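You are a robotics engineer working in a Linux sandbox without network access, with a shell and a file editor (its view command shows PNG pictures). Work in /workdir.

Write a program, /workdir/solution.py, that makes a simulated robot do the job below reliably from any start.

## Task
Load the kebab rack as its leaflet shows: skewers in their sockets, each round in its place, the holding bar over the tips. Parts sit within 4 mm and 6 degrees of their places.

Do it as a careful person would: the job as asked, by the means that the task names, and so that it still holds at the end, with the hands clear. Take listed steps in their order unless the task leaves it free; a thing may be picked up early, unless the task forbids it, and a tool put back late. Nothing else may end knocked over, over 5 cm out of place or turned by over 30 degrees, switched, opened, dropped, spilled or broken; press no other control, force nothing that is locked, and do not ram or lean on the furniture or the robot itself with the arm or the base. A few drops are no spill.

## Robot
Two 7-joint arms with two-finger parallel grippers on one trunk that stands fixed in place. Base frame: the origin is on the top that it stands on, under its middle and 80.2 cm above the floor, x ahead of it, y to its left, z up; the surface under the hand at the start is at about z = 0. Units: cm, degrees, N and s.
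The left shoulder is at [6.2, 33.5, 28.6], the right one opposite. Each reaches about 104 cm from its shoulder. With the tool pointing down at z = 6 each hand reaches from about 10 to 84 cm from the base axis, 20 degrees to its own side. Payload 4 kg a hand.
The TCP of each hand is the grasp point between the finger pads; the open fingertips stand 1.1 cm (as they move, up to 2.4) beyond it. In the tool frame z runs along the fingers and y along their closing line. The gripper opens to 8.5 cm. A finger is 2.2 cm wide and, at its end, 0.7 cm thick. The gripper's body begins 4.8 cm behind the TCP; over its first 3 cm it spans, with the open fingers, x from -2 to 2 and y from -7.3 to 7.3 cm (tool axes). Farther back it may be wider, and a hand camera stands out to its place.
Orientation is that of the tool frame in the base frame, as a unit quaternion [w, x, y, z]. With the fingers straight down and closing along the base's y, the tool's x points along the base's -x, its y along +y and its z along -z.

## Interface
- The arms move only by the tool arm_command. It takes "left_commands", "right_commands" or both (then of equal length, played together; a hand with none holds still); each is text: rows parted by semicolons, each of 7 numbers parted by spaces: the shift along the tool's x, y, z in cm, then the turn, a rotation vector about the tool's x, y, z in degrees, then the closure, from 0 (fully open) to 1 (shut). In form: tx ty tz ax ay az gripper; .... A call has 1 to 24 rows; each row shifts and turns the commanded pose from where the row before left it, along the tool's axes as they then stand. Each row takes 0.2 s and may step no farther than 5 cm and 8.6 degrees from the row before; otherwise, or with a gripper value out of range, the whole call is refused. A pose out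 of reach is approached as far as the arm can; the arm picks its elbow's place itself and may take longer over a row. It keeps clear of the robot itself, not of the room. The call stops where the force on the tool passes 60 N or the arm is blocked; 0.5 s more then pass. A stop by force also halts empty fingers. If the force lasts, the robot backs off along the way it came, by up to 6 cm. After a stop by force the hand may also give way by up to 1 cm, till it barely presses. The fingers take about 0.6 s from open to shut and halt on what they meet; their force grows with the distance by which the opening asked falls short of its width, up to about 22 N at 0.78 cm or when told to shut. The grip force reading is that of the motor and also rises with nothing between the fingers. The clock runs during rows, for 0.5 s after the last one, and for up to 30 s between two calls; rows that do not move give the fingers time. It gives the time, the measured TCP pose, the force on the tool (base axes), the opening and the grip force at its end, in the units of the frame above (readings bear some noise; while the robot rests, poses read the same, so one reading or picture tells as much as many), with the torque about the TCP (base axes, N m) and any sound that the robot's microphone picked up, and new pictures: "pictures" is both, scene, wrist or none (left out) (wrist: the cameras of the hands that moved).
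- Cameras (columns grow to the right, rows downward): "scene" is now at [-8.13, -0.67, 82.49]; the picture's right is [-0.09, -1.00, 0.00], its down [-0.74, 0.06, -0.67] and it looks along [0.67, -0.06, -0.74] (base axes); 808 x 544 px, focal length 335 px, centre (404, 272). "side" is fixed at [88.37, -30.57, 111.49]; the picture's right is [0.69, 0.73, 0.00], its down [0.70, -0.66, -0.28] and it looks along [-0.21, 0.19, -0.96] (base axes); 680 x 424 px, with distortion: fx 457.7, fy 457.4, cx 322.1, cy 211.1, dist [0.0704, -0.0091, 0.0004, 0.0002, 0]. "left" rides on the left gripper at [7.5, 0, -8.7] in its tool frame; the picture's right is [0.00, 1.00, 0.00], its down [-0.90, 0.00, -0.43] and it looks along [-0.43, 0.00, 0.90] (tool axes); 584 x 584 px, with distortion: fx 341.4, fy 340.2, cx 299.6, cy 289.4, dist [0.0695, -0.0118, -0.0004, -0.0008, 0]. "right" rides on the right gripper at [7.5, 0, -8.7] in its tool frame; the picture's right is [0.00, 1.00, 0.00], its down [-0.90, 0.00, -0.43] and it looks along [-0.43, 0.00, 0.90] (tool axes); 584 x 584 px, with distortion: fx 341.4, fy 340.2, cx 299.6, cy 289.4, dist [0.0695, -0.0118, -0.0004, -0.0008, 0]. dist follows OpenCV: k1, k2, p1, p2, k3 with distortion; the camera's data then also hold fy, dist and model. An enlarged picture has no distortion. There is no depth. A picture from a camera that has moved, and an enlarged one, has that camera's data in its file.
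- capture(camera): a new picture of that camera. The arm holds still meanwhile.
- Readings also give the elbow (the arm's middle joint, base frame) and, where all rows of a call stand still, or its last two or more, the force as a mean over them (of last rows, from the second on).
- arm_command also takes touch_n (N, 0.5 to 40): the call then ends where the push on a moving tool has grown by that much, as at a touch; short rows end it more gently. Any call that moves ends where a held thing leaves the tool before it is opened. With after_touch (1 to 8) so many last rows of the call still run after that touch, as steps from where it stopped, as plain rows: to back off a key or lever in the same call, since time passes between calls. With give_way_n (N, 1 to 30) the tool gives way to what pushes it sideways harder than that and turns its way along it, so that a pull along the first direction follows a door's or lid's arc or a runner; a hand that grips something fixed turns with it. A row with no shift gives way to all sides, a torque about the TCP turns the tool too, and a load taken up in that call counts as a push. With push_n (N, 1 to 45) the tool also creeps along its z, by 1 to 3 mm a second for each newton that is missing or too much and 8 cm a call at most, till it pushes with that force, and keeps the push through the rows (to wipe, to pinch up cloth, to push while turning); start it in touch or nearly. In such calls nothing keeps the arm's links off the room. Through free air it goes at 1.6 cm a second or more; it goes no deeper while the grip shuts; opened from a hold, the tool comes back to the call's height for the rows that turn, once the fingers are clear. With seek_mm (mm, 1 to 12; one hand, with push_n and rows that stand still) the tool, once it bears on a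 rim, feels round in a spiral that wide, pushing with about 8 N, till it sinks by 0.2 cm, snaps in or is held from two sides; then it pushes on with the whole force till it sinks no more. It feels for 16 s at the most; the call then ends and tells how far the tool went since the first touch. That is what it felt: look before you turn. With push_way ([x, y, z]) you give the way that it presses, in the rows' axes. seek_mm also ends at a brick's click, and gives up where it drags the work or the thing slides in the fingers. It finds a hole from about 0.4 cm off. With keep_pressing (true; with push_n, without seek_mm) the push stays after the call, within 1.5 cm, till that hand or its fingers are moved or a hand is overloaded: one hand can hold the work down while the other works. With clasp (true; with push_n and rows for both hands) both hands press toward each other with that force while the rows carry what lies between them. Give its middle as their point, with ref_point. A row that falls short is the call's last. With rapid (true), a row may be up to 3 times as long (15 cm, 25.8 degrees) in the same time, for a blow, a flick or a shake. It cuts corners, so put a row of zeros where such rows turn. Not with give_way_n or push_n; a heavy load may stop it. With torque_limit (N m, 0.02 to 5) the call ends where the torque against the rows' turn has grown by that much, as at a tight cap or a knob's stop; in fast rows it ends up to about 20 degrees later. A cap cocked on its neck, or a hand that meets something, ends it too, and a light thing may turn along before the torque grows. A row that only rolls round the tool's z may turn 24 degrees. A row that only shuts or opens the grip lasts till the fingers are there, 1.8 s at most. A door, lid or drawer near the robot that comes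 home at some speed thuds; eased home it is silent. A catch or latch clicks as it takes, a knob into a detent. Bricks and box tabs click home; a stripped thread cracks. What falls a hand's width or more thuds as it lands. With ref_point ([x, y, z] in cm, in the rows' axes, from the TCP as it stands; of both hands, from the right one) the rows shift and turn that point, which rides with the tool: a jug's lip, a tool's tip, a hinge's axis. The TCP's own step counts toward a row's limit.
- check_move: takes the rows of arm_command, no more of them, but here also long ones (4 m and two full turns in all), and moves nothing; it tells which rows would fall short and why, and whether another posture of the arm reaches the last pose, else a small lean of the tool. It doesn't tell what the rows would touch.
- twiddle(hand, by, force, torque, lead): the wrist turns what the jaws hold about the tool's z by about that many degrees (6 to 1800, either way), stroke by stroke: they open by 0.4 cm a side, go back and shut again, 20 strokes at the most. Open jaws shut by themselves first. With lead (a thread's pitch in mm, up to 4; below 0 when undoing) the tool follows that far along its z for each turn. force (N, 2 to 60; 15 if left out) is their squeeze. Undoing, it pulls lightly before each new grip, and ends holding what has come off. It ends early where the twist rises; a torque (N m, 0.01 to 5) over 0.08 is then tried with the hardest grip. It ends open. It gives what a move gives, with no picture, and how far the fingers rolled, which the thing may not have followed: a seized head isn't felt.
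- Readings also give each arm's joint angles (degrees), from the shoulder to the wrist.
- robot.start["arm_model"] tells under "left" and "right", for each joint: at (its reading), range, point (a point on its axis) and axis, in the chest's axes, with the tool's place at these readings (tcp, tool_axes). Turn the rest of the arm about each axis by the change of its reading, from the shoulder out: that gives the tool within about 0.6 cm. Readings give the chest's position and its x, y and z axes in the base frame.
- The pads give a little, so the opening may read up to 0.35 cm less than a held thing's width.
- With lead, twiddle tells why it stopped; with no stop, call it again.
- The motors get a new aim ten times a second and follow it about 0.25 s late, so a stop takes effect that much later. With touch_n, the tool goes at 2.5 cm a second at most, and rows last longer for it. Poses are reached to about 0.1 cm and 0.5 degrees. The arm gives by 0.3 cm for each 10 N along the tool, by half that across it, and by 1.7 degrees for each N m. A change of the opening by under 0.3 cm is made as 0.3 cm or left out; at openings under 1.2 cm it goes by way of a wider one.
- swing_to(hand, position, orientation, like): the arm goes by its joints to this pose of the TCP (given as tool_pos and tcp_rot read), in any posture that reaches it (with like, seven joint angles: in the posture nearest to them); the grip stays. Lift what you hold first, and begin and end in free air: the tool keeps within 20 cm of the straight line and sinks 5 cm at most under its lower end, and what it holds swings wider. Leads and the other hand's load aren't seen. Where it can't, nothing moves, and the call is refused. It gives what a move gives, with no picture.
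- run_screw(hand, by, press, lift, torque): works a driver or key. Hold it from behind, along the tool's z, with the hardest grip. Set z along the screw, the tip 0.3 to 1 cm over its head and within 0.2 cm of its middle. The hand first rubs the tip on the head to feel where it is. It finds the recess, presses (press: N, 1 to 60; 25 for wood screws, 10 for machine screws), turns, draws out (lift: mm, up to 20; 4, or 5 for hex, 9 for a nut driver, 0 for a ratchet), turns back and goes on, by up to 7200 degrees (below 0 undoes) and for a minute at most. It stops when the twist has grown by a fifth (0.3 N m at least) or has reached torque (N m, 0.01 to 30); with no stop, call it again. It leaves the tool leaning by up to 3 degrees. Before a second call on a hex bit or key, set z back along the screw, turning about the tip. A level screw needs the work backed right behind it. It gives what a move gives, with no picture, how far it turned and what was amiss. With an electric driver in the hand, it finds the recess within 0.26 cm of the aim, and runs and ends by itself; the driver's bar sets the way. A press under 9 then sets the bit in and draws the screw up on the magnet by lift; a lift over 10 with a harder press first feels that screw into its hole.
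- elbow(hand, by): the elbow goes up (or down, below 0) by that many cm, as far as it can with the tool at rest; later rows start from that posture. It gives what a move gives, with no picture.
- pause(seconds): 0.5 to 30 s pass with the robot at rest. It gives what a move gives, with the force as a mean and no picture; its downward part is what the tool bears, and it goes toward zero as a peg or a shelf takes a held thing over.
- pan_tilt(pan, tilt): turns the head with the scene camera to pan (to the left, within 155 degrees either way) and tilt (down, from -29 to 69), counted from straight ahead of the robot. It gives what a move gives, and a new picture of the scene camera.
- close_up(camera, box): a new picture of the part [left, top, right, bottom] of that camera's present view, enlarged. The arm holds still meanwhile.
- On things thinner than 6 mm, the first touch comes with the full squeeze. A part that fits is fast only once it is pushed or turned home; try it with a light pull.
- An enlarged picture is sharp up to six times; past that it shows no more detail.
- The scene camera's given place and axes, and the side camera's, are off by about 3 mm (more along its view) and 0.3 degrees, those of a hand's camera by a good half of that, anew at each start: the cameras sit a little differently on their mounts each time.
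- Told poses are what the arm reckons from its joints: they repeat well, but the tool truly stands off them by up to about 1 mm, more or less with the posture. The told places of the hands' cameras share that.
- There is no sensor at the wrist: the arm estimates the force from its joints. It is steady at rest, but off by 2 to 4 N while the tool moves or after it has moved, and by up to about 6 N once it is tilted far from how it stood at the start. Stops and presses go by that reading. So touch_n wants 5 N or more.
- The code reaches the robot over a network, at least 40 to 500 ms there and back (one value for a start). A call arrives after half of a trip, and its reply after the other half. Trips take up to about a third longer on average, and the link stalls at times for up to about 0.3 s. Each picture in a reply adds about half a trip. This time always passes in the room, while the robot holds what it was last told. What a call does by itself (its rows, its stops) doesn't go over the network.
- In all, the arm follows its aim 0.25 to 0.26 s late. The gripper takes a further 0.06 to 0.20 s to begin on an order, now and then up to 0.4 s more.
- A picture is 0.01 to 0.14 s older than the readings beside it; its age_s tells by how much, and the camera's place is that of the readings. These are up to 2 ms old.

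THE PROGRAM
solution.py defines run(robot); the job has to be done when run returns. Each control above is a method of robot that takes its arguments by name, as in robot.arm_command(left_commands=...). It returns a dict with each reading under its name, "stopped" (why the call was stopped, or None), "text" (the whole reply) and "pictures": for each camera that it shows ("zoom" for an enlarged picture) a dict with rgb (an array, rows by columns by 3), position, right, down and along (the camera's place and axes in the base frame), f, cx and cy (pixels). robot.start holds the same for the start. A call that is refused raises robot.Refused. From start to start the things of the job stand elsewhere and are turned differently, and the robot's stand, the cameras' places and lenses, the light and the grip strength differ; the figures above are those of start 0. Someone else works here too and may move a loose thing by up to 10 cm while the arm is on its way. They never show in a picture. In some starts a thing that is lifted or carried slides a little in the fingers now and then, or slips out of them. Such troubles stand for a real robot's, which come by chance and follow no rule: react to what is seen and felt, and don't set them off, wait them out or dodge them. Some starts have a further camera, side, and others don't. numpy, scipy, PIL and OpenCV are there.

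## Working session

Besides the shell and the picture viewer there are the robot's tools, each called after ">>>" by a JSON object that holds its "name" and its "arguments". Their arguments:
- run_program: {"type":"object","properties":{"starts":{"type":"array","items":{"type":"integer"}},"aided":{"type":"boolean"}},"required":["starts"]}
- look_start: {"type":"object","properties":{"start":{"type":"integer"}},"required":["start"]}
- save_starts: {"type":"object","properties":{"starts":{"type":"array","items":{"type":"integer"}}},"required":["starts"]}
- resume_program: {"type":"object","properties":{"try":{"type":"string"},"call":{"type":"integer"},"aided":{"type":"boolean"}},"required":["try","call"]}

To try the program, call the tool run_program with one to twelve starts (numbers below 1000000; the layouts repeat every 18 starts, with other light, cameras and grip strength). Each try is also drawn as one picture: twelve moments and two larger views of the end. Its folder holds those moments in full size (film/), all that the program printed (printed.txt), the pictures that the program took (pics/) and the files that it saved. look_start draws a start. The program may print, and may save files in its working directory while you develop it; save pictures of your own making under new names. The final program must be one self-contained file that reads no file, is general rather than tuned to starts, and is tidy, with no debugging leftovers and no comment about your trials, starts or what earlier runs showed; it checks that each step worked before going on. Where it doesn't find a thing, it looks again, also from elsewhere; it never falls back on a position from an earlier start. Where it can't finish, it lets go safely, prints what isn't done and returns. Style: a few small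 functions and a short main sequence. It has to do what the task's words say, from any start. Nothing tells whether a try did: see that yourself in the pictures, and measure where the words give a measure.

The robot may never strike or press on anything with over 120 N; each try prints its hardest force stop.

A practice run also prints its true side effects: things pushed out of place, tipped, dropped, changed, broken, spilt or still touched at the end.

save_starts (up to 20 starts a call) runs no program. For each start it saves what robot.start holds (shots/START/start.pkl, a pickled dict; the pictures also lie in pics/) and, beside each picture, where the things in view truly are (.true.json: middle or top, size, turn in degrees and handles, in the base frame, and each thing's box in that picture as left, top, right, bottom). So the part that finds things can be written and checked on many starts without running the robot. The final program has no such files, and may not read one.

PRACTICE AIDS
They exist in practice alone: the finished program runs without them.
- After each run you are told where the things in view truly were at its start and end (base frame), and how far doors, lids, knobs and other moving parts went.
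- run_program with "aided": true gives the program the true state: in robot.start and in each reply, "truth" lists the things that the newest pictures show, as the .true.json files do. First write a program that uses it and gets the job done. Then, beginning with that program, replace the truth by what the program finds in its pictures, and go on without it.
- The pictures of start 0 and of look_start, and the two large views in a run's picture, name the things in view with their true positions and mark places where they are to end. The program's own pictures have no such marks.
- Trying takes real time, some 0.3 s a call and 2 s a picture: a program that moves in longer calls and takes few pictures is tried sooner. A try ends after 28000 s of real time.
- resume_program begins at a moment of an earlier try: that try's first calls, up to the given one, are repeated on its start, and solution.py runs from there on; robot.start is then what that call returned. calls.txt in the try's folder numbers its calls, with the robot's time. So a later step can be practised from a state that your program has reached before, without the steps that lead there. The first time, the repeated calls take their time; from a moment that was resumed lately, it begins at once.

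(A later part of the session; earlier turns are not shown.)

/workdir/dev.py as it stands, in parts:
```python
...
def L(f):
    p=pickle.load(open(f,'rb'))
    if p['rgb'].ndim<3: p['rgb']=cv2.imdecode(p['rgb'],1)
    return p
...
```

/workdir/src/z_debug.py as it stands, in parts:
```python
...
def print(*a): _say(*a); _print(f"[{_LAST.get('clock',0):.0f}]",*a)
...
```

```bash
cd /workdir && cat src/c_arm.py src/d_bench.py
```

```text
def facing(heading, lean=0.0):
    """Fingers down, the camera on the side of heading, and the fingertips swung that way by lean."""
    return spin(heading) @ frame(turn=(0, -lean, 0)) @ frame(turn=(180, 0, 0))


class Arm:
    """One arm: pose is that of its tool, load the thing that it holds, in the tool frame."""

    UPPER, FORE, HAND = 42.1, 31.4, 31.0
    ELBOW_UP = [-14, 10, 0, 85, 0, 85, 44]

    def __init__(self, robot, name):
        self.robot, self.name, self.side = robot, name, 1 if name == "left" else -1
        self.shoulder = np.add(robot.start["chest position"], robot.start["arm_model"][name]["point"][1])
        self.home = frame((40, 46 * self.side, 38)) @ facing(-30 * self.side)
        self.width, self.load, self.grey = 8.5, None, white(robot, name)
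        self.read(robot.start)

    def read(self, reply):
        self.pose = frame(reply[self.name + "_tool_pos"])
        self.pose[:3, :3] = Rotation.from_quat(np.roll(reply[self.name + "_tcp_rot"], -1)).as_matrix()
        self.opening = reply[self.name + "_opening"]
        return reply

    def ease(self, tool):
        """Degrees left to the nearest joint's end at this pose, with the elbow up; below 0 out of reach."""
        wrist = tool[:3, 3] - self.HAND * tool[:3, 2] - self.shoulder
        span = np.linalg.norm(wrist)
        if not 24.5 < span < self.UPPER + self.FORE:
            return -1.0
        bend = np.degrees(np.arccos((span ** 2 - self.UPPER ** 2 - self.FORE ** 2) / (2 * self.UPPER * self.FORE)))
        dip = np.arccos((span ** 2 + self.FORE ** 2 - self.UPPER ** 2) / (2 * span * self.FORE))
        fore = np.cos(dip) * wrist / span - np.sin(dip) * unit(UP - wrist * wrist[2] / span ** 2)
        pitch = np.degrees(np.arccos(fore @ tool[:3, 2]))
        roll = np.degrees(np.arccos(np.clip(-unit(np.cross(fore, tool[:3, 2])) @ tool[:3, 1], -1, 1)))
        return min(bend - 12, 145 - bend, 117 - pitch, pitch - 10, (165 - roll) / 2)

    def heading(self, tool):
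        """The tool's heading, counted so that a turn from one heading to another never passes the wrist's stop."""
        out = azimuth(tool[:3, 3] - self.HAND * tool[:3, 2] - self.shoulder)
        return out + wrap(azimuth(tool[:3, 1]) + 90 - out)

    def path(self, goals, step):
        """Poses along straight lines from the tool through the goals."""
        poses = [self.pose]
        for b in goals:
            a = poses[-1]
            heading, swing, shift = self.heading(a), self.heading(b) - self.heading(a), b[:3, 3] - a[:3, 3]
            tip = turn_of(between(spin(-heading) @ a, spin(-heading - swing) @ b))
            count = int(max(np.linalg.norm(shift) / step, (abs(swing) + np.linalg.norm(tip)) / 7.5)) + 1
            poses += [frame(a[:3, 3] + t * shift) @ spin(t * swing) @ frame(-a[:3, 3]) @ a @ frame(turn=t * tip)
                      for t in np.arange(1, count + 1) / count] + [b]
        return poses

    def go(self, *goals, step=3.0, **options):
        """Moves through the goals; tells whether it got there. A load that has left the fingers is forgotten."""
        poses, closure = self.path(goals, step)[:-1], 1 - self.width / 8.5
        rows = [" ".join(f"{value:.4f}" for value in (*move[:3, 3], *turn_of(move), closure))
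                for move in map(between, poses, poses[1:])]
        for i in range(0, len(rows), 24):
            reply = self.read(self.robot.arm_command(**{self.name + "_commands": "; ".join(rows[i:i + 24])}, **options))
            if self.load and self.opening < 0.5 * THICKNESS[self.load.kind]:
                self.load = None
            if reply["stopped"] or np.linalg.norm((poses[min(i + 24, len(rows))] - self.pose)[:3, 3]) > 1.5:
                return False
        return True

    def jaws(self, width):
        self.width, self.load = width, None
        self.go(self.pose)

    def rise(self, height):
        """Goes straight up toward that height, as far as the arm reaches with ease."""
        tops = [raised(self.pose, by) for by in np.arange(height - self.pose[2, 3], 0, -1.0)]
        for top in [top for top in tops if self.ease(top) > 4][:1]:
            self.go(top, step=2.0)

    def swing_home(self):
        quaternion = np.roll(Rotation.from_matrix(self.home[:3, :3]).as_quat(), 1).tolist()
        self.read(self.robot.swing_to(hand=self.name, position=self.home[:3, 3].tolist(), orientation=quaternion,
                                      like=self.ELBOW_UP))

    def look(self, box=None):
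        reply = self.robot.close_up(camera=self.name, box=box) if box else self.robot.capture(camera=self.name)
        hiding = [(hand_shape(self.opening - 0.15 * (self.opening > 1))[:9], self.pose)]
        return View(reply["pictures"]["zoom" if box else self.name], self.grey, hiding)


class Bench:
    """What is known of the table: the board, the rack with what is on it, the loose things, and the room left free."""

    def __init__(self, robot):
        self.robot, self.arms = robot, [Arm(robot, "left"), Arm(robot, "right")]
        self.board = self.rack = self.last_stop = None
        self.loaded, self.loose, self.fixtures = list(SHAPES["rack"]), [], [np.zeros((0, 3))]
        self.wanted, self.doubted, self.bumps = Counter(kind for kind, _ in SLOTS), [], []

    def missing(self):
        return self.wanted - Counter(kind for kind, _ in self.loose)

    def forget(self, thing):
        self.loose = [other for other in self.loose if other is not thing]

    def add(self, kind, slot):
        """Notes that a thing now sits in this slot of the rack."""
        _, y, z = slot[:3, 3]
        self.loaded += [tuple(np.add(prism, (0, y, 0, 0, 0, z, z))) for prism in SHAPES[kind]]
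        self.wanted[kind] -= 1
        self.doubted, self.bumps = [], []

    def obstacles(self, arm, near, reach, but=None):
        """Points on all that stands within reach of the pose near, other than this arm and the thing but."""
        things = [(resting(*thing), thing.pose) for thing in self.loose if thing is not but]
        things += [(hand_shape(8.5), other.home) for other in self.arms if other is not arm]
        things += [] if self.rack is None else [(self.loaded, self.rack)]
        points = np.vstack(self.fixtures + self.bumps + [apply(pose, surface(shape)) for shape, pose in things])
        return points[np.linalg.norm(points[:, :2] - near[:2, 3], axis=1) < reach]

    def floor(self, points, margin=0.0):
        """The height of the table, the board (taken wider by the margin) or the tray under each point."""
        def over(pose, half):
            return pose is not None and np.all(abs(apply(np.linalg.inv(pose), points)[:, :2]) < half, 1)

        return np.maximum(BOARD_Z * over(self.board, self.half + margin), TRAY_Z * over(self.rack, (6, 15)))

    def over_floor(self, tool, width):
        """The tool's pose, raised as far as it takes to keep the hand off the floor."""
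        points = apply(tool, corners(hand_shape(width)))
        return raised(tool, max(0, (self.floor(points, 2) + 0.15 - points[:, 2]).max()))

    def leeway(self, arm, near, reach):
        """A function that tells how well a pose of the tool keeps clear of things and the joints' ends; 1 is plenty."""
        points, shapes = self.obstacles(arm, near, reach + 32), [(hand_shape(max(arm.width, arm.opening)), np.eye(4))]
        shapes += [(SHAPES[arm.load.kind], arm.load.pose)] if arm.load else []
        tree = cKDTree(points)

        def margin(tool):
            close = points[tree.query_ball_point(apply(tool, (0, 0, -7)), 21)]
            return min(1, arm.ease(tool) / 10, *(distance(shape, tool @ pose, close).min(initial=9) / 2 for shape, pose in shapes))

        return margin

    def travel(self, arm, goal):
        """Takes the hand and its load to the goal by the shortest of some ways that is in reach and clear of everything."""
        self.park(but=arm)
        load, line, across = arm.load, arm.path([goal], 1.0), unit(np.cross(UP, (goal - arm.pose)[:3, 3]))
        margin = self.leeway(arm, line[len(line) // 2], apart(arm.pose, goal) / 2)

        def length(way):
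            return np.linalg.norm(np.diff([pose[:3, 3] for pose in (arm.pose, *way)], axis=0), axis=1).sum()

        ends = min(margin(arm.pose), margin(goal))
        ways = [[frame(side * across + max(0, top - pose[2, 3]) * UP) @ pose for pose in (line[i], line[-1 - j])] + [goal]
                for i, j in product((0, len(line) // 4, len(line) // 2 - 1), repeat=2)
                for top in (0, 17, 21, 24, 28, 33) for side in (0, -6, 6)]
        for least, way in product((0.9 * ends - 0.05, min(0.3, ends - 0.3)), sorted(ways, key=length)):
            if all(margin(tool) > least for tool in arm.path(way, 1.5)):
                arrived, self.last_stop = arm.go(*way), arm.pose[:3, 3]
                if arrived and arm.load is load:
                    return
                raise Mishap(f"the {load.kind} has left the fingers" if arm.load is not load else "the arm was stopped")
        raise Mishap("there is no clear way")

    def park(self, but=None):
        for arm in self.arms:
            if arm is not but and np.linalg.norm((arm.pose - arm.home)[:3, 3]) > 2:
                self.travel(arm, arm.home)
                arm.swing_home()


def head_view(robot, box=None):
    reply = robot.close_up(camera="scene", box=box) if box else robot.capture(camera="scene")
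    return View(reply["pictures"]["zoom" if box else "scene"], white(robot, "scene"))


def look_twice(bench, arm, tool, width):
    """A view from this pose of the tool, where the hand ends, and one from beside it."""
    arm.width, views = width, []
    margin = bench.leeway(arm, tool, 0)
    beside = max((raised(tool @ frame((0, side, 0)), up) for up in (1, 5) for side in (-7, 7)),
                 key=lambda pose: margin(pose) - apart(pose, arm.pose) / 100)
    for pose in (beside, tool):
        bench.travel(arm, pose)
        views.insert(0, arm.look())
    return views


def look_down(bench, point):
    """Two views of the board about that point, by the hand that gets best above it."""
    options = [(min(arm.ease(tool), 35) - apart(tool, arm.pose) / 20 - abs(arm.heading(tool) - arm.heading(arm.pose)) / 30, arm, tool)
               for arm in bench.arms for heading in range(0, 360, 20)
               for tool in [frame(point * (1 - UP) + 24 * UP) @ facing(heading, 25) @ frame((-10, 0, -3))]]
    return look_twice(bench, *max(options, key=first)[1:], 8.5)


def outward(pose):
    """The same pose, or its half turn: the one whose x points away from the robot."""
    return pose @ spin(180 * (pose[:2, 0] @ pose[:2, 3] < 0))


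def distinct(matches, known=()):
    """The poses of the matches, the best first, without those that repeat a better or a known one."""
    poses = list(known)
    for _, pose in sorted(matches, key=first, reverse=True):
        if all(apart(pose, other) > 2.5 for other in poses):
            poses.append(pose)
    return poses[len(known):]


def find_board(bench):
    """Finds the blue board; its frame has y along it and x away from the robot."""
    places = grid(60, 90, 0.5) + [65, 0, BOARD_Z]
    for pan in (None, 0, 45, -45):
        if pan is not None:
            bench.robot.pan_tilt(pan=pan, tilt=48)
        view = head_view(bench.robot)
        blue = np.uint8(view.sample(view.masks["board"], view.project(places)) > 0.5).reshape(241, -1)
        _, labels = cv2.connectedComponents(cv2.morphologyEx(blue, cv2.MORPH_OPEN, np.ones((5, 5))))
        patch = places[labels.ravel() == np.bincount(labels.ravel(), blue.ravel()).argmax()]
        centre, size, angle = cv2.minAreaRect(np.float32(patch[:, :2]))
        if 80 < max(size) < 100 and 32 < min(size) < 42 and view.shows(patch, ()).all():
            bench.board = outward(frame((*centre, 0), (angle + 90 * (size[0] > size[1])) * UP))
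            bench.half = np.sort(size) / 2
            return note_clutter(bench, view)
    raise Mishap("the board is not in sight")


def note_clutter(bench, view):
    """Whatever isn't bare table behind the board, the leaflet above all, is kept clear of."""
    points = apply(bench.board, [(-bench.half[0] - back, y, z) for back in range(2, 30, 2) for y in range(-60, 61, 2)
                                 for z in range(1, 26, 2) if z < 2 * back])
    bare = cv2.erode(cv2.medianBlur(view.masks["wood"] + view.masks["board"], 3), np.ones((3, 3)))
    bench.fixtures.append(points[view.sample(bare, view.project(points)) < 0.5])


def find_rack(bench, sights, places):
    """Finds the rack in these sights, and then again from close by."""
    for rough in (outward(pose) for views in sights for pose in distinct(spot(views, "rack", attitudes("rack"), places))):
        score, rack = relocate(look_down(bench, rough[:3, 3]), "rack", rough, 2.5)
        if score > SURE["rack"]:
            bench.rack = rack
            return


def refresh(bench, views, near, reach):
    """Measures the rack, and the loose things within reach of that point, anew in a hand's views."""
    if bench.rack is not None and views[0].shows(apply(bench.rack, grid(5, 14, 2)), ()).mean() > 0.6:
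        score, rack = fit(views, bench.loaded, bench.rack, slack("rack", bench.rack))
        bench.rack = rack if score > SURE["rack"] else bench.rack
    for i, (kind, old) in enumerate(bench.loose):
        if apart(old, frame(near)) < reach:
            score, new = relocate(views, kind, old, 2)
            bench.loose[i] = Thing(kind, new if score > SURE[kind] else old)


def sightings(bench):
    """Batches of sights of the board: from where a hand last was, from the head, then from the hands all along it."""
    def from_above(point):
        views = look_down(bench, point)
        refresh(bench, views, point, 30)
        known = [(resting(*thing), thing.pose) for thing in bench.loose]
        for view, (shape, pose) in product(views, known + [(bench.loaded, bench.rack)] * (bench.rack is not None)):
            view.discount(shape, pose)
        return [views]

    if bench.last_stop is not None:
        yield from_above(bench.last_stop)
    else:
        whole = head_view(bench.robot)
        yield [[head_view(bench.robot, whole.box(apply(bench.board, corners([block(-24, 20, y - 26, y + 26, 0, 7)]))))]
               for y in np.array([0, -0.62, 0.62]) * bench.half[1]]
    for x, y in ((0.3, 0), (0, -0.7), (0, 0.7), (-0.7, 0.35), (-0.7, -0.35)):
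        yield from_above(apply(bench.board, (*bench.half * (x, y), 0)))


def survey(bench, kinds):
    """Finds the rack and the missing things of these kinds, looking from more places while any are not found."""
    places, doubted = apply(bench.board, grid(*(bench.half + 22), 0.5)), []
    for sights in sightings(bench):
        stereo = len(sights[0]) > 1
        within = places[bench.floor(places, 22 if stereo else 3) > 0]
        if bench.rack is None:
            find_rack(bench, sights, within)
        for kind in set(kinds) & set(bench.missing()):
            poses = attitudes(kind)[:1 if kind == "skewer" and not stereo else None]
            matches = [found for views in sights for found in spot(views, kind, poses, within)]
            for pose in distinct(matches, [thing.pose for thing in bench.loose if thing.kind == kind]):
                if any(apart(pose, other) < 2 for other in bench.doubted):
                    doubted.append(Thing(kind, pose))
                elif bench.missing()[kind]:
                    bench.loose.append(Thing(kind, pose))
        if bench.rack is not None and not set(kinds) & set(bench.missing()):
            return
    bench.loose += doubted[:1]
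    if bench.rack is None:
        raise Mishap("the rack is not in sight")


def review(bench, views, thing):
    """Measures a loose thing and what is round it anew in a hand's views; gives that thing as it now lies."""
    near = thing.pose[:3, 3]
    bench.forget(thing)
    refresh(bench, views, near, 12)
    for view in views:
        view.hiding.append((bench.loaded, bench.rack))
    levels = dict.fromkeys(bench.floor(np.vstack([near, near + grid(3, 3, 3)])))
    poses = [raised(pose, level - BOARD_Z) for level in levels for pose in attitudes(thing.kind)]
    score, pose = max(locate(views, thing.kind, poses, near, 3), match(views, *thing), key=first)
    if score < SURE[thing.kind]:
        bench.doubted.append(thing.pose)
        raise Mishap(f"the {thing.kind} is not where it was")
    bench.loose.append(Thing(thing.kind, pose))
    return bench.loose[-1]


def seated(bench, views, kind, slot):
    """Whether the views show a thing of this kind in this slot of the rack."""
    for view in views:
        view.hiding.append((bench.loaded, bench.rack))
    score, pose = fit(views, SHAPES[kind], bench.rack @ slot, slack(kind, slot))
    return score > 0.7 * SURE[kind] and np.linalg.norm((pose - bench.rack @ slot)[:3, 3]) < 0.8
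```

```bash
cd /workdir && cat src/e_steps.py; cat src/z_debug.py; cat x_drop.py; cat mk.sh; tail -n 20 v/o1 v/o2
```

```text
def grip_of(kind, height, lean):
    """The tool's pose in the frame of the thing that it grips at this height and with this lean."""
    return frame(height * UP) @ facing(90, lean) @ frame(-HANDLING[kind].pad * UP)


def hover_over(kind, tool, goal):
    """Where the tool waits over the goal, a little aside, so that its camera sees both the load and the goal."""
    how = HANDLING[kind]
    return frame(spin(azimuth(tool[:3, 1]) + 90)[:3, :2] @ how.aside) @ raised(tool, how.hover - goal[2, 3])


def comfort(arm, tools, room):
    """Up to about 1, the more so with joints and hand far from their limits; below 0 where it won't do."""
    ease = min(map(arm.ease, tools))
    return min((ease - 3) / 25, (room - 0.25) / 1.5, 1) + ease / 500 * (ease > 3 and room > 0.25)


def grasps(bench, arm, thing, grip):
    """The comfort of each way to take the thing with this grip, and the turn of the thing's frame that goes with it."""
    how, points = HANDLING[thing.kind], bench.obstacles(arm, thing.pose, 30, but=thing)
    for flip, angle in product((0,) if thing.kind == "skewer" else (0, 180), how.angles):
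        twist = frame(turn=(0, flip, 0)) @ spin(angle)
        tool = thing.pose @ twist @ grip
        if tool[2, 2] < -0.5 and abs(tool[2, 1]) < 0.5 and arm.ease(tool) > 0:
            lifted = bench.over_floor(tool, how.width)
            room = distance(hand_shape(how.width), lifted, points).min(initial=9)
            askew, shallow = abs(tool[2, 1]), (lifted - tool)[2, 3] / (2.4 - how.pad)
            yield comfort(arm, [lifted, raised(lifted, LOOK)], room) * max(0, 1 - 2 * askew - shallow ** 2), twist


def seats(bench, arm, kind, grip, goal, slide=0):
    """The comfort of each way to bring a gripped thing to the goal, its turn there, and how far above it to let go."""
    how, points = HANDLING[kind], bench.obstacles(arm, goal, 30)
    for angle in how.angles:
        tool = goal @ spin(angle) @ grip
        for drop in np.arange(0, slide + 0.01, 0.4) if tool[2, 2] < -0.5 and abs(tool[2, 1]) < 0.1 and arm.ease(tool) > 0 else ():
            room = distance(hand_shape(how.width - 0.7), raised(tool, drop), points).min(initial=9)
            if room > 0.6:
                tools = [tool, hover_over(kind, tool, goal), raised(tool, how.hover - goal[2, 3])]
                yield comfort(arm, tools, room + slide) * (1 - drop / 10), spin(angle), drop
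                break


def free_spots(bench, kind, near):
    """Some poses in which a thing can be put down on the open board, the nearest to the pose near first."""
    points, shape = bench.obstacles(None, bench.board, 70), [tube(2, -2, 2)] if kind in ROUNDS else SHAPES[kind]
    turns = {"skewer": range(0, 360, 45), "bar": (0, 45, 90, 135)}.get(kind, [0])
    spots = sorted((bench.board @ frame(spot) for spot in grid(*(bench.half - 6), 5)), key=lambda spot: apart(spot, near))
    poses = (spot @ spin(turn) @ HANDLING[kind].lying for spot in spots for turn in turns)
    return islice((pose for pose in poses if distance(shape, pose, points).min(initial=9) > 3
                   and (bench.floor(apply(pose, corners(shape)), -3) == BOARD_Z).all()), 8 * len(turns))


def best_plan(bench, thing, goal, grips, direct):
    """The best way to take the thing to the goal with one of these grips, or None."""
    options = []
    for arm, (rank, hold) in product(bench.arms, enumerate(grips)):
        grip, slide = grip_of(thing.kind, *hold), 6 * (direct and thing.kind in ROUNDS)
        ease, twist = max(grasps(bench, arm, thing, grip), key=first, default=(0, None))
        for seat, turn, drop in seats(bench, arm, thing.kind, grip, goal, slide) if ease > 0 else ():
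            score = min(ease, seat) + 0.3 * (ease + seat) - 0.3 * rank / len(grips) - apart(thing.pose, arm.home) / 150
            if seat > 0:
                options.append((score, Plan(arm, thing, twist, grip, between(bench.rack, goal) @ turn, drop, direct)))
    return max(options, key=first, default=(0, None))[1]


def detour(bench, thing, goal=None):
    """A way to move the thing onto the open board, to a spot from where it can be taken to the goal; or None."""
    how = HANDLING[thing.kind]
    grips = [hold for hold in how.grips + how.odd_grips
             if any(ease > 0 for arm in bench.arms for ease, _ in grasps(bench, arm, thing, grip_of(thing.kind, *hold)))]
    for spot in free_spots(bench, thing.kind, thing.pose) if grips else ():
        plan = best_plan(bench, thing, spot, grips, False)
        if plan and (goal is None or best_plan(bench, Thing(thing.kind, spot), goal, how.grips, True)):
            return plan


def make_plan(bench, kind, slot):
    """A way to take the nearest such thing to its slot; else to a better spot; else to move a neighbour out of its way."""
    things, goal = [thing for thing in bench.loose if thing.kind == kind], bench.rack @ slot
    for thing in sorted(things, key=lambda thing: apart(thing.pose, bench.rack)):
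        body = apply(thing.pose, surface(SHAPES[kind]))
        neighbours = [other for other in bench.loose if other is not thing and other.kind != "skewer"
                      and distance(SHAPES[other.kind], other.pose, body).min() < 3]
        plan = (best_plan(bench, thing, goal, HANDLING[kind].grips, True) or detour(bench, thing, goal)
                or next(filter(None, (detour(bench, other) for other in neighbours)), None))
        if plan:
            return plan
    for thing in things:
        bench.forget(thing)
    raise Mishap(f"no {kind} is in reach" if things else f"no {kind} is in sight")


def aim(bench, plan):
    """Looks at the thing from above. Gives it as it lies and the turn to take it with; None if the plan no longer fits."""
    arm, (kind, pose) = plan.arm, plan.thing
    views = look_twice(bench, arm, raised(pose @ plan.twist @ plan.grip, LOOK), HANDLING[kind].width)
    thing = review(bench, views, plan.thing)
    swings = [(np.linalg.norm(turn_of(between(arm.pose, thing.pose @ twist @ plan.grip))), twist)
              for ease, twist in grasps(bench, arm, thing, plan.grip) if ease > 0]
    swing, twist = min(swings, key=first, default=(180, None))
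    return thing, twist if swing < 15 else None


def pick(bench, plan):
    """Takes the thing; tells whether it did. If it lies otherwise than planned, it only notes that."""
    (thing, twist), arm, how = aim(bench, plan), plan.arm, HANDLING[plan.thing.kind]
    if twist is None:
        return False
    kind, pose = thing
    tool = bench.over_floor(pose @ twist @ plan.grip, how.width)
    if not (arm.go(raised(tool, LOOK - 1), raised(tool, how.near)) and arm.go(tool, touch_n=8)):
        bench.bumps.append(apply(arm.pose, [(0, side * (how.width / 2 + 0.4), 2.4) for side in (-1, 1)]))
        raise Mishap(f"the fingers met something beside the {kind}")
    score, now = fit([arm.look()], resting(kind, pose), pose, slack(kind, pose))
    bench.forget(thing)
    if score < 0.6 * SURE[kind] or apart(now, pose) > 0.7:
        raise Mishap(f"the {kind} has moved")
    arm.jaws(0)
    if abs(arm.opening - THICKNESS[kind]) > 0.1 * THICKNESS[kind] + 0.1:
        arm.jaws(how.width)
        raise Mishap(f"the fingers missed the {kind}")
    bench.fixtures += [apply(pose, surface([prism])) for prism in resting(kind, pose)[len(SHAPES[kind]):]]
    arm.load = Thing(kind, between(arm.pose, pose @ twist))
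    if not arm.go(raised(arm.pose, 4), step=1.0) or not arm.load:
        raise Mishap(f"the {kind} did not come up")
    return True


def sight(bench, arm, slot):
    """Measures the load and the rack from where the hand is, with one camera, so that its errors cancel."""
    kind, view = arm.load.kind, arm.look()
    shape, pose, fine = SHAPES[kind], arm.pose @ arm.load.pose, (0.12, 0.12, 0, 0, 0, 0, 0, 0)
    close = view if kind == "bar" else arm.look(view.box(apply(pose, corners(shape)[:, None] + grid(0.7, 0.7, 1.4)).reshape(-1, 3)))
    score, pose = max((fit([close], shape, pose, play(kind) * wider, tries=30) for wider in (1, 2.5)), key=first)
    if score < 0.5 * SURE[kind]:
        raise Mishap(f"the {kind} can't be made out in the fingers")
    if kind in ROUNDS:
        pose = fit([close], HOLE, pose, fine)[1]
    arm.load = Thing(kind, between(arm.pose, pose))
    view.hiding.append((shape, pose))
    score, bench.rack = fit([view], bench.loaded, bench.rack, slack("rack", bench.rack))
    if score < 0.7 * SURE["rack"]:
        bench.rack = None
        raise Mishap("the rack is not where it was")
    mates = [prism for prism in bench.loaded if prism[6] > HANDLING[kind].entry - 3 and (kind == "bar" or prism[1] == slot[1, 3])]
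    return fit([view], mates, bench.rack, fine)[1]


def lower(arm, goal, drop, wider):
    """Feels the load down onto the goal, trying all round it; tells whether it is on, or has left the fingers."""
    how, tool = HANDLING[arm.load.kind], goal @ np.linalg.inv(arm.load.pose)
    entry, toward = how.entry - goal[2, 3], azimuth(tool[:3, 1]) + 90 + 30 * wider
    ring = [how.give * (1 + 0.8 * wider) * spin(toward + angle)[:3, 0] for angle in (0, 180, 60, 240, 120, 300)]
    clear = arm.go(raised(tool, entry + 1.7))
    for spot in (frame(shift) @ tool for shift in (0 * UP, *ring)):
        if not (clear and arm.load and arm.go(raised(spot, entry + 0.6), step=0.5, touch_n=9)):
            break
        if arm.go(raised(spot, entry - 1.5), step=0.2, touch_n=7):
            arm.go(raised(spot, drop + 0.1), step=0.5, touch_n=7)
            return True
        clear = arm.go(raised(spot, entry + 0.9), step=0.7)
    return not arm.load


def place(bench, plan, slot):
    """Brings the load into its slot, lets go and checks that it sits there."""
    arm, kind, how = plan.arm, plan.thing.kind, HANDLING[plan.thing.kind]
    for wider in range(1 if kind in ROUNDS else 3):
        goal = bench.rack @ plan.goal
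        bench.travel(arm, hover_over(kind, goal @ np.linalg.inv(arm.load.pose), goal))
        if lower(arm, sight(bench, arm, slot) @ plan.goal, plan.drop, wider):
            arm.jaws(how.width - 0.7)
        arm.rise((goal @ plan.grip)[2, 3] + how.hover - goal[2, 3])
        if not arm.load:
            break
    if arm.load or not seated(bench, [arm.look()], kind, slot):
        raise Mishap(f"the {kind} does not sit in its place")


def put_down(bench, arm, goal):
    """Sets the load down on the board at the goal."""
    kind = arm.load.kind
    tool = bench.over_floor(goal @ np.linalg.inv(arm.load.pose), HANDLING[kind].width)
    bench.travel(arm, raised(tool, 5))
    arm.go(tool, touch_n=6)
    arm.jaws(HANDLING[kind].width)
    arm.rise(tool[2, 3] + LOOK)
    bench.loose.append(Thing(kind, goal))


def let_go(bench):
    """Frees both hands: they go up, and a load goes onto the board."""
    for arm in bench.arms:
        arm.rise(19)
        if arm.load:
            kind, grip = arm.load.kind, np.linalg.inv(arm.load.pose)
            goals = [(ease, spot @ turn) for spot in free_spots(bench, kind, arm.pose)
                     for ease, turn, _ in seats(bench, arm, kind, grip, spot)]
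            if not goals:
                raise Mishap(f"there is no room to put the {kind} down")
            put_down(bench, arm, max(goals, key=first)[1])


def fell_in(bench, kind, slot):
    """Whether a thing that was lost over its slot sits in it after all."""
    if bench.rack is None or apart(frame(bench.last_stop), bench.rack @ slot) > 10:
        return False
    views = look_down(bench, apply(bench.rack @ slot, (-10, 0, 0)))
    refresh(bench, views, bench.last_stop, 0)
    return seated(bench, views, kind, slot)


def fill(bench, kind, slot):
    """Fills one slot of the rack; after a mishap it takes stock and tries again."""
    for _ in range(12):
        try:
            let_go(bench)
            if bench.missing()[kind] and fell_in(bench, kind, slot):
                return bench.add(kind, slot)
            if bench.missing()[kind] or bench.rack is None:
                survey(bench, [kind])
            plan = make_plan(bench, kind, slot)
            if not pick(bench, plan):
                continue
            if plan.direct:
                place(bench, plan, slot)
                return bench.add(kind, slot)
            put_down(bench, plan.arm, bench.rack @ plan.goal)
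        except Mishap as mishap:
            print(f"Trying again: {mishap}.")
    raise Mishap(f"the {kind} could not be placed")


def run(robot):
    bench, to_do = Bench(robot), list(SLOTS)
    try:
        for arm in bench.arms:
            arm.rise(40)
            arm.swing_home()
        find_board(bench)
        survey(bench, bench.wanted)
        while to_do:
            fill(bench, *to_do[0])
            to_do.pop(0)
        bench.park()
        print("The rack is loaded.")
    except (Mishap, robot.Refused) as trouble:
        print(f"Stopped, as {trouble}. Not placed:", ", ".join(kind for kind, _ in to_do) or "nothing")
        with suppress(Mishap, robot.Refused):
            let_go(bench)
            bench.park()


# ---------------- development only
import pickle, time, traceback
_N=[0]; _LAST={}; _T0=time.process_time()
np.set_printoptions(precision=2,suppress=True,linewidth=200)
_BRIEF=[]; _print=print; _LOG=open('log.txt','w')
def _say(*a): _print(f"[{_LAST.get('clock',0):.0f}|{_LAST.get('calls',0)}]",*a,file=_LOG,flush=True)
def print(*a): _say(*a); _print(f"[{_LAST.get('clock',0):.0f}]",*a)
class _Spy:
    def __init__(s,r): s.r=r; s.start=r.start; s.Refused=r.Refused
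    def __getattr__(s,name):
        def call(**k):
            rep=getattr(s.r,name)(**k); _LAST['calls']=_LAST.get('calls',0)+1
            if 'clock' in rep: _LAST['clock']=rep['clock']; _LAST['rep']=rep
            if rep.get('pictures'):
                _LAST['truth']=rep.get('truth',[]); _N[0]+=1
                for cam,p in rep['pictures'].items():
                    o=dict(p,truth=_LAST['truth'],cam=k.get('camera'),**{q:w for q,w in _LAST['rep'].items() if q.endswith(('_pos','_rot','_opening'))}); o['rgb']=cv2.imencode('.png',p['rgb'])[1]
                    pickle.dump(o,open(f'{_N[0]:03d}.pkl','wb'))
            ex=[l for l in rep['text'].split('\n') if any(w in l for w in ('reach','sound','hear','thud','left the'))]
            if rep.get('stopped') or ex:
                h='left' if 'left_commands' in k else 'right'
                _say('   !',name,h,rep['stopped'],ex,rep[h+'_tool_pos'],rep[h+'_ft_force'],'open',rep[h+'_opening'],np.round(rep[h+'_joint angles']))
            return rep
        return call
def _true(kind,pose):
    c=[t for t in _LAST.get('truth',[]) if kind in t['name']]
    if not c: return ''
    mid=apply(pose,(0,0,{'skewer':4.2,'rack':7.6}.get(kind,0)))
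    t=min(c,key=lambda t:np.linalg.norm(t['centre']-mid))
    return f"err {mid-t['centre']} truetilt {t['tilt']}"+(f" yawerr {wrap(2*(azimuth(pose[:3,1])-t['yaw']))/2:.1f}" if kind in('bar','rack') else '')
def _tilt(p): return np.degrees(np.arccos(min(1,abs(p[2,2]))))
def _kind(shape): return next((k for k,v in SHAPES.items() if v is shape),'hole' if shape is HOLE else 'rack' if shape[0]==SHAPES['rack'][0] else 'mates').replace('held up','skewer')
_depth=[0]
def _wrap(owner,name,show,quiet=False):
    f=owner[name] if isinstance(owner,dict) else getattr(owner,name)
    def g(*a,**k):
        _depth[0]+=quiet; t=time.process_time()
        try: out=f(*a,**k)
        finally: _depth[0]-=quiet
        if not _depth[0]: show(out,time.process_time()-t,*a,**k)
        return out
    if isinstance(owner,dict): owner[name]=g
    else: setattr(owner,name,g)
G=globals()
_wrap(G,'fit',lambda o,t,v,shape,pose,*a,**k:_say(f'  fit #{_N[0]}',_kind(shape),f'{o[0]:.2f} moved',between(pose,o[1])[:3,3],f'tilt {_tilt(o[1]):.1f}',_true(_kind(shape),o[1])))
_wrap(G,'match',lambda *a,**k:None,True)
_wrap(G,'refresh',lambda *a,**k:None,True)
_wrap(G,'locate',lambda o,t,v,kind,*a,**k:_say(f'  locate #{_N[0]} {t:.0f}s',kind,f'{o[0]:.2f}',o[1][:3,3],f'tilt {_tilt(o[1]):.0f}',_true(kind,o[1])),True)
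_wrap(G,'spot',lambda o,t,v,kind,*a,**k:len(v)>1 and _say(f'  spot #{_N[0]} {kind} {t:.0f}s',*[f'{s:.2f}{p[:2,3].round(1)}t{_tilt(p):.0f}'+('*' if _ok(kind,p) else '') for s,p in o]),True)
_wrap(G,'survey',lambda o,t,b,*a,**k:_say(f'survey {t:.0f}s',len(b.loose),'of',sum(b.wanted.values())))
def _ok(kind,pose): return any(kind in t['name'] and np.linalg.norm(t['centre']-apply(pose,(0,0,4.2*(kind=='skewer'))))<1.2 for t in _LAST['truth'])
_wrap(G,'make_plan',lambda p,t,*a:_say(f'PLAN {t:.0f}s',p.thing.kind,p.thing.pose[:3,3],p.arm.name,'lean %.0f'%_tilt(p.grip),'h %.0f t %.0f'%(azimuth((p.thing.pose@p.twist@p.grip)[:3,1])+90,_tilt(p.thing.pose@p.twist@p.grip)),'-> %.0f'%(azimuth((a[0].rack@p.goal@p.grip)[:3,1])+90),p.goal[:3,3],'drop %.1f'%p.drop,'' if p.direct else 'PUT DOWN'))
_wrap(G,'lower',lambda o,t,arm,goal,*a:_say('  lower',o,'off',between(goal,arm.pose@arm.load.pose)[:3,3] if arm.load else None,'F',_LAST['rep'][arm.name+'_ft_force'],'open',arm.opening,'J',np.round(_LAST['rep'][arm.name+'_joint angles'])))
_fill=fill; _dead=set(); _make_plan=make_plan; _MIS=[0]; _survey=survey; _LIMIT=[6]
class _Skip(Exception): pass
def _state(bench,tag): pickle.dump(({k:v for k,v in vars(bench).items() if k not in('robot','arms')},[(a.pose,a.opening,a.load and tuple(a.load)) for a in bench.arms],_N[0]),open(f'{tag}{_N[0]:03d}.st','wb'))
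def _plain(bench,tag):
    l=bench.loose; bench.loose=[tuple(t) for t in l]; _state(bench,tag); bench.loose=l
def make_plan(bench,kind,slot):
    _MIS[0]+=1+2*(bench.missing()[kind]>0); _plain(bench,'plan')
    if _MIS[0]>_LIMIT[0]: raise _Skip
    return _make_plan(bench,kind,slot)
def survey(bench,kinds):
    _plain(bench,'survey'); _survey(bench,kinds)
def fill(bench,kind,slot):
    _MIS[0]=0
    if kind!='skewer' and (slot[1,3] in _dead or kind=='bar' and _dead): return
    try: _fill(bench,kind,slot); _say('DONE',kind)
    except _Skip:
        print('SKIP',kind); _dead.add(slot[1,3]); bench.wanted[kind]-=1
        for t in sorted((t for t in bench.loose if t.kind==kind),key=lambda t:apart(t.pose,bench.rack))[:len([t for t in bench.loose if t.kind==kind])-bench.wanted[kind]]:
            bench.forget(t); bench.fixtures.append(apply(t.pose,surface(SHAPES[kind])))
_run=run
def run(robot):
    try: _run(_Spy(robot))
    except Exception: _say(traceback.format_exc()); print(traceback.format_exc()[-300:])
    _say('cpu',round(time.process_time()-_T0))

# practice only: lets things go on the way, to rehearse the recovery
_DROP=[None]; _RNG=[None]; _TODO=[0]
_Spy_get=_Spy.__getattr__
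def _get(s,name):
    call=_Spy_get(s,name)
    def c2(**k):
        if name=='arm_command' and _DROP[0]:
            key=[q for q in k if q.endswith('commands')][0]; rows=k[key].split('; '); w=_DROP[0]; _DROP[0]=None
            n=int(_RNG[0].integers(min(3,len(rows)-1),len(rows))); rows=rows[:n+3]
            k[key]='; '.join(r if i<n else ' '.join(r.split()[:6]+[str(1-w/8.5)]) for i,r in enumerate(rows))
            rep=call(**k); h=key.split('_')[0]; print('DROPPED at',rep[h+'_tool_pos']); return dict(rep,stopped='dropped',**{h+'_opening':0.0})
        return call(**k)
    return c2
_Spy.__getattr__=_get
_place=place; _fill2=fill
def place(bench,plan,slot):
    if _TODO[0]: _DROP[0]=THICKNESS[plan.thing.kind]+1.2; _TODO[0]=0
    _place(bench,plan,slot)
def fill(bench,kind,slot):
    if _RNG[0] is None: _RNG[0]=np.random.default_rng(int(abs(bench.board[0,3])*1000))
    i=[s is slot for _,s in SLOTS].index(True)
    if i not in SEQ: return
    _TODO[0]=SEQ[i]; _fill2(bench,kind,slot)
SEQ={0:1,1:1,2:0,3:1,4:1,5:1}
#!/bin/sh
cd /workdir
if [ "$1" = final ]; then cat src/[a-y]_*.py > solution.py; else cat src/*.py > solution.py; fi
python -c "import solution" && wc -l solution.py
==> v/o1 <==
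4 OK  skewer slot 2 [-1.9  2.7  3.1] t83 az154 ['ske>45'] 2s 
5 OK  skewer slot 2 [ 4.8 22.   2.4] t83 az57 ['skev90', 'ske>55'] 20s 
6 OK  skewer slot 1 [ 4.1 18.2  2.4] t83 az155 ['skev90', 'ske>55'] 11s 
7 OK  skewer slot 1 [-0.2  2.4  3.1] t83 az10 ['skev90', 'ske>55'] 9s 
8 OK  skewer slot 0 [3.9 2.4 3.1] t83 az68 ['ske>45'] 2s 
9 OK  skewer slot 2 [ 4.8 20.   3.1] t83 az-140 ['skev65', 'ske>45'] 19s 
10 OK  skewer slot 2 [ 1.3 10.   3.1] t83 az113 ['ske>55'] 7s 
11 OK  skewer slot 0 [1.3 1.7 3.1] t83 az-65 ['skev90', 'ske>55'] 31s 
12 OK  skewer slot 0 [ 8.  17.3  2.4] t83 az151 ['ske>45'] 9s 
13 OK  skewer slot 2 [ 1.6 15.5  3.1] t83 az131 ['ske>55'] 6s 
14 OK  skewer slot 2 [-6.6 13.1  3.1] t83 az-176 ['skev90', 'ske>55'] 39s 
15 OK  skewer slot 2 [ 1.9 23.9  2.4] t83 az169 ['ske>55'] 8s 
16 BAD skewer slot 1 [ 9.6 27.2  2.4] t83 az-135 ['skev90', None, 'skev90', None, 'skev90'] 62s {'no skewer is in reach.'}
17 OK  skewer slot 2 [5.2 4.4 3.1] t83 az84 ['skev90', 'ske>55'] 9s 
18 OK  skewer slot 1 [ 1.9 23.3  2.4] t83 az142 ['skev65', 'ske>45'] 10s 
19 OK  skewer slot 1 [ 3.4 19.4  2.4] t83 az-169 ['ske>55'] 3s 
20 OK  skewer slot 0 [ 7.3 15.3  2.4] t83 az-54 ['skev65', 'ske>55'] 16s 
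21 OK  skewer slot 2 [ 7.1 13.8  3.1] t83 az62 ['ske>55'] 3s 
22 OK  skewer slot 1 [ 8.3 26.3  2.4] t83 az172 ['ske>55'] 3s 
23 OK  skewer slot 2 [-0.7 29.2  2.4] t83 az-17 ['skev65', 'skev65', 'ske>55'] 48s 

==> v/o2 <==
20 OK  zucchini slot 5 [-10.3  -7.9   2.2] t0 az0 ['zuc>25'] 6s 
21 OK  sausage slot 6 [  5.9 -10.1   3.4] t0 az0 ['sau>17'] 2s 
22 BAD sausage slot 8 [ -8.9 -12.6   2.7] t90 az166 [None, None, None, None, None] 35s {'no sausage is in reach.'}
23 OK  sausage slot 6 [-15.   -3.    2.2] t0 az0 ['sau>25'] 4s 
24 OK  zucchini slot 9 [ -5.5 -16.6   4.2] t90 az-59 ['oniv25', 'zucv45', 'zuc>25'] 20s 
25 OK  sausage slot 10 [-11.5 -24.    2.7] t90 az-167 ['sauv45', 'sau>17'] 10s 
26 OK  corn slot 7 [ 14.2 -25.3   3.2] t90 az-29 ['corv45', 'cor>25'] 12s 
27 OK  onion slot 4 [ 8.1 -3.4  3.4] t0 az0 ['oni>17'] 7s 
28 OK  onion slot 4 [ -3.6 -16.5   3.4] t0 az0 ['oni>25'] 11s 
29 BAD sausage slot 8 [ 2.5 -4.   2.6] t0 az0 [None, None, None, None, None] 23s {'no sausage is in reach.'}
30 OK  zucchini slot 9 [-12.1 -20.4   2.2] t0 az0 ['zuc>25'] 4s 
31 BAD corn slot 7 [-0.9 -3.6  2.6] t0 az0 [None, None, None, None, None] 22s {'no corn is in reach.'}
32 OK  sausage slot 10 [  4.9 -24.3   2.7] t90 az152 ['sauv45', 'sau>17'] 11s 
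33 OK  sausage slot 6 [  9.8 -15.1   2.2] t0 az0 ['sau>17'] 5s 
34 BAD onion slot 4 [  8.6 -15.3   3.1] t90 az-126 [None, None, None, None, None] 26s {'no onion is in reach.'}
35 BAD sausage slot 10 [2.4 2.  2.6] t0 az0 [None, None, None, None, None] 23s {'no sausage is in reach.'}
36 BAD sausage slot 6 [ 0.4 -4.2  2.6] t0 az0 [None, None, None, None, None] 16s {'no sausage is in reach.'}
37 OK  sausage slot 8 [12.9 -8.7  2.7] t90 az-67 ['sauv45', 'sau>25'] 15s 
38 OK  zucchini slot 5 [-3.5 -9.4  2.6] t0 az0 ['zuc>32'] 5s 
39 OK  zucchini slot 5 [ -6.4 -15.    3.4] t0 az0 ['zuc>25'] 5s 
```

```bash
cd /workdir && cat dev.py show.py lg.sh ed.py; ls runs | tail -30; ls runs/024_start24 | head -80
```

```text
import pickle,glob,cv2,numpy as np,time,json
exec(''.join(open(f).read() for f in sorted(glob.glob('/workdir/src/[a-y]_*.py'))))
np.set_printoptions(precision=2,suppress=True,linewidth=160)
def L(f):
    p=pickle.load(open(f,'rb'))
    if p['rgb'].ndim<3: p['rgb']=cv2.imdecode(p['rgb'],1)
    return p
def draw(v,items,crop=None,size=440,label=''):
    im=v.camera['rgb'][:,:,::-1]
    uvs=[v.project(apply(pose,v.visible(shape,pose,v.hiding)[0])) for shape,pose in items]
    allv=np.vstack(uvs) if uvs else np.zeros((0,2))
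    if crop is None:
        if len(allv)==0: allv=np.array([[0,0],im.shape[1::-1]])
        c=(allv.min(0)+allv.max(0))/2; h=max((allv.max(0)-allv.min(0)).max()/2*1.25,20); crop=(c[0]-h,c[1]-h,2*h,2*h)
    s=size/crop[2]
    M=np.array([[s,0,-(crop[0]-.5)*s-.5],[0,s,-(crop[1]-.5)*s-.5]])
    out=cv2.warpAffine(im,M,(size,int(crop[3]*s)),flags=cv2.INTER_CUBIC)
    for k,uv in enumerate(uvs):
        for p in (uv-crop[:2])*s-.5: cv2.circle(out,(int(p[0]*16),int(p[1]*16)),18,[(0,0,255),(0,255,0),(255,0,255)][k%3],-1,cv2.LINE_AA,4)
    cv2.putText(out,label,(3,14),0,0.45,(0,255,255),1,cv2.LINE_AA)
    return out
def sheet(tiles,f,cols=4):
    h=max(t.shape[0] for t in tiles); w=max(t.shape[1] for t in tiles)
    W=np.zeros((h*((len(tiles)+cols-1)//cols),w*cols,3),np.uint8)
    for i,t in enumerate(tiles): W[i//cols*h:i//cols*h+t.shape[0],i%cols*w:i%cols*w+t.shape[1]]=t
    cv2.imwrite(f,W)
def tilt(p): return np.degrees(np.arccos(min(1,abs(p[2,2]))))
def toolpose(p,h=None):
    h=h or p['cam']; P=frame(p[h+'_tool_pos']); P[:3,:3]=Rotation.from_quat(np.roll(p[h+'_tcp_rot'],-1)).as_matrix(); return P
def handview(p):
    o=p[p['cam']+'_opening']; return View(p,[(hand_shape(o-0.15*(o>1))[:9],toolpose(p))])
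def truerack(run):
    for f in sorted(glob.glob(f'/workdir/runs/{run}/*.pkl')):
        for t in pickle.load(open(f,'rb'))['truth']:
            if t['name']=='kebab rack': return outward(frame((*t['centre'][:2],0),(t['yaw']-90)*UP))
def loaded(p,rack):
    sh=list(SHAPES['rack'])
    for kind,slot in SLOTS:
        c=apply(rack@slot,(0,0,4.2*(kind=='skewer')))
        if any(kind in t['name'] and np.linalg.norm(t['centre']-c)<0.6 for t in p['truth']):
            sh+=[(x,y+slot[1,3],*s,lo+slot[2,3],hi+slot[2,3]) for x,y,*s,lo,hi in SHAPES[kind]]
    return sh
_G={}
def grey(run,cam):
    if (run,cam) not in _G:
        px=cv2.imread(f'/workdir/runs/{run}/pics/000_{cam}.png')[:,:,::-1].reshape(-1,3)+.5; _G[run,cam]=np.float32(np.median(px/px[:,1:2],0))
    return _G[run,cam]
def V(run,n):
    p=L(f'/workdir/runs/{run}/{n:03d}.pkl'); c=p['cam'] or 'scene'
    if c=='scene': return View(p,grey(run,c))
    o=p[c+'_opening']; return View(p,grey(run,c),[(hand_shape(o-0.15*(o>1))[:9],toolpose(p))])
def tmid(kind,pose): return apply(pose,(0,0,{'skewer':4.2,'rack':7.6}.get(kind,0)))
def terr(v,kind,pose):
    c=[t for t in v.camera['truth'] if kind in t['name']]
    if not c: return np.full(3,99.),None
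    t=min(c,key=lambda t:np.linalg.norm(t['centre']-tmid(kind,pose))); return tmid(kind,pose)-t['centre'],t.get('tilt')
import sys
from dev import *
d=sys.argv[1]; ims=[]
for n in sys.argv[3:]:
    p=L(f'runs/{d}/{int(n):03d}.pkl'); im=p['rgb'][:,:,::-1].copy(); cv2.putText(im,n,(4,16),0,0.6,(0,255,255),1,cv2.LINE_AA); ims.append(im)
sheet(ims,'v/show.png',int(sys.argv[2]))
#!/bin/sh
# lg.sh run from to
cat runs/$1/log.txt | sed -e 's/; the commanded pose.*\] \[\([0-9]*\.[0-9]*, [-0-9.]*, [-0-9.]*\] \[\)/ [\1/' -e 's/the force on the tool changed by as much as was asked/TOUCH/' -e 's/arm_command //' -e 's/  */ /g' -e 's/\[ /[/g' | awk -F'[[|]' -v a=$2 -v b=$3 '$2>=a && $2<=b' | cut -c1-190
def sub(p,*pairs):
    p='/workdir/src/'+p; s=open(p).read()
    for a,b in pairs:
        assert s.count(a)==1,(p,a,s.count(a))
        s=s.replace(a,b)
    open(p,'w').write(s)
def cut(p,a,b,new):
    p='/workdir/src/'+p; s=open(p).read(); i=s.index(a); j=s.index(b,i+1) if b else len(s)
    open(p,'w').write(s[:i]+new+s[j:])
012_start13
012_start16
012_start17
012_start2
012_start5
012_start6
012_start8
012_start9
013_start14
014_start14
015_start14
016_start14
017_start0
017_start12
017_start13
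017_start5
018_start1
018_start12
019_start19
019_start24
019_start31
019_start35
023_start127
023_start19
023_start24
023_start35
024_start127
024_start13
024_start24
024_start35
001.pkl
002.pkl
003.pkl
004.pkl
005.pkl
006.pkl
007.pkl
008.pkl
009.pkl
010.pkl
011.pkl
012.pkl
013.pkl
014.pkl
015.pkl
016.pkl
017.pkl
018.pkl
019.pkl
020.pkl
021.pkl
022.pkl
023.pkl
024.pkl
025.pkl
026.pkl
027.pkl
028.pkl
029.pkl
030.pkl
031.pkl
032.pkl
033.pkl
034.pkl
035.pkl
036.pkl
037.pkl
038.pkl
039.pkl
040.pkl
041.pkl
042.pkl
043.pkl
calls.txt
film
film.png
log.txt
pics
plan007.st
plan018.st
plan028.st
plan033.st
plan035.st
plan041.st
plan043.st
printed.txt
solution.py
survey001.st
survey012.st
survey031.st
survey039.st
survey041.st
survey043.st
```

View /workdir/start0/pics/000_scene.png

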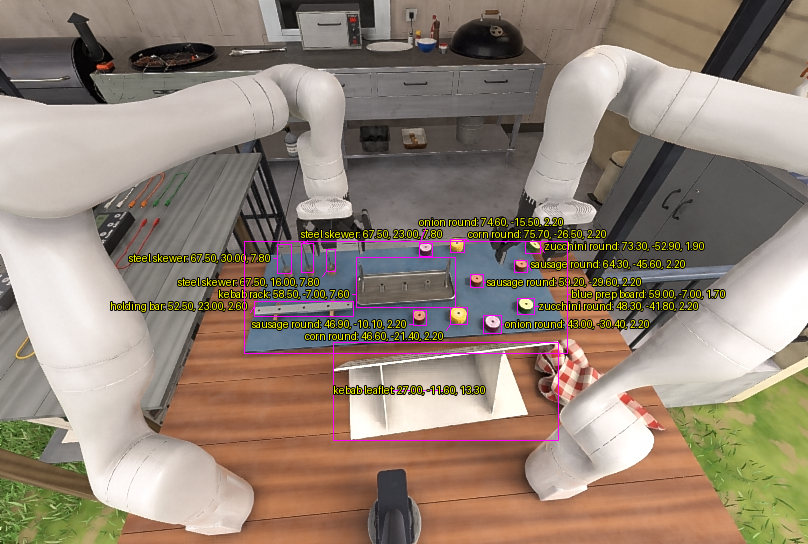

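```bash
cd /workdir && python show.py 024_start24 3 13 14 15 34 35 36; python - <<'E'
from dev import *
for n in (13,14,34,35):
    p=L(f'runs/024_start24/{n:03d}.pkl')
    print(n,[t for t in p['truth'] if 'skewer' in t['name']])
E
```

```text
13 [{'name': 'steel skewer', 'centre': [61.6, 8.8, 2.3], 'size': [2.8, 2.8, 13.6], 'yaw': -15.0, 'tilt': 97, 'foot_top_z': [0.0, 4.7]}, {'name': 'steel skewer', 'centre': [67.5, 43.0, 7.8], 'size': [2.8, 2.8, 13.6], 'yaw': 90.0, 'tilt': 0, 'foot_top_z': [1.0, 14.6]}, {'name': 'steel skewer', 'centre': [67.5, 50.0, 7.8], 'size': [2.8, 2.8, 13.6], 'yaw': 90.0, 'tilt': 0, 'foot_top_z': [1.0, 14.6]}]
14 [{'name': 'steel skewer', 'centre': [61.6, 8.8, 2.3], 'size': [2.8, 2.8, 13.6], 'yaw': -15.0, 'tilt': 97, 'foot_top_z': [0.0, 4.7]}, {'name': 'steel skewer', 'centre': [67.5, 43.0, 7.8], 'size': [2.8, 2.8, 13.6], 'yaw': 90.0, 'tilt': 0, 'foot_top_z': [1.0, 14.6]}, {'name': 'steel skewer', 'centre': [67.5, 50.0, 7.8], 'size': [2.8, 2.8, 13.6], 'yaw': 90.0, 'tilt': 0, 'foot_top_z': [1.0, 14.6]}]
34 [{'name': 'steel skewer', 'centre': [61.6, 8.8, 2.3], 'size': [2.8, 2.8, 13.6], 'yaw': -15.0, 'tilt': 97, 'foot_top_z': [0.0, 4.7]}, {'name': 'steel skewer', 'centre': [58.5, 6.0, 8.4], 'size': [2.8, 2.8, 13.6], 'yaw': 67.0, 'tilt': 0, 'foot_top_z': [1.6, 15.2]}, {'name': 'steel skewer', 'centre': [75.4, 33.9, 1.9], 'size': [2.8, 2.8, 13.6], 'yaw': 174.0, 'tilt': 97, 'foot_top_z': [-0.8, 4.7]}]
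35 [{'name': 'steel skewer', 'centre': [61.6, 8.8, 2.3], 'size': [2.8, 2.8, 13.6], 'yaw': -15.0, 'tilt': 97, 'foot_top_z': [0.0, 4.7]}, {'name': 'steel skewer', 'centre': [58.5, 6.0, 8.4], 'size': [2.8, 2.8, 13.6], 'yaw': 67.0, 'tilt': 0, 'foot_top_z': [1.6, 15.2]}, {'name': 'steel skewer', 'centre': [75.4, 33.9, 1.9], 'size': [2.8, 2.8, 13.6], 'yaw': 174.0, 'tilt': 97, 'foot_top_z': [-0.8, 4.7]}]
```

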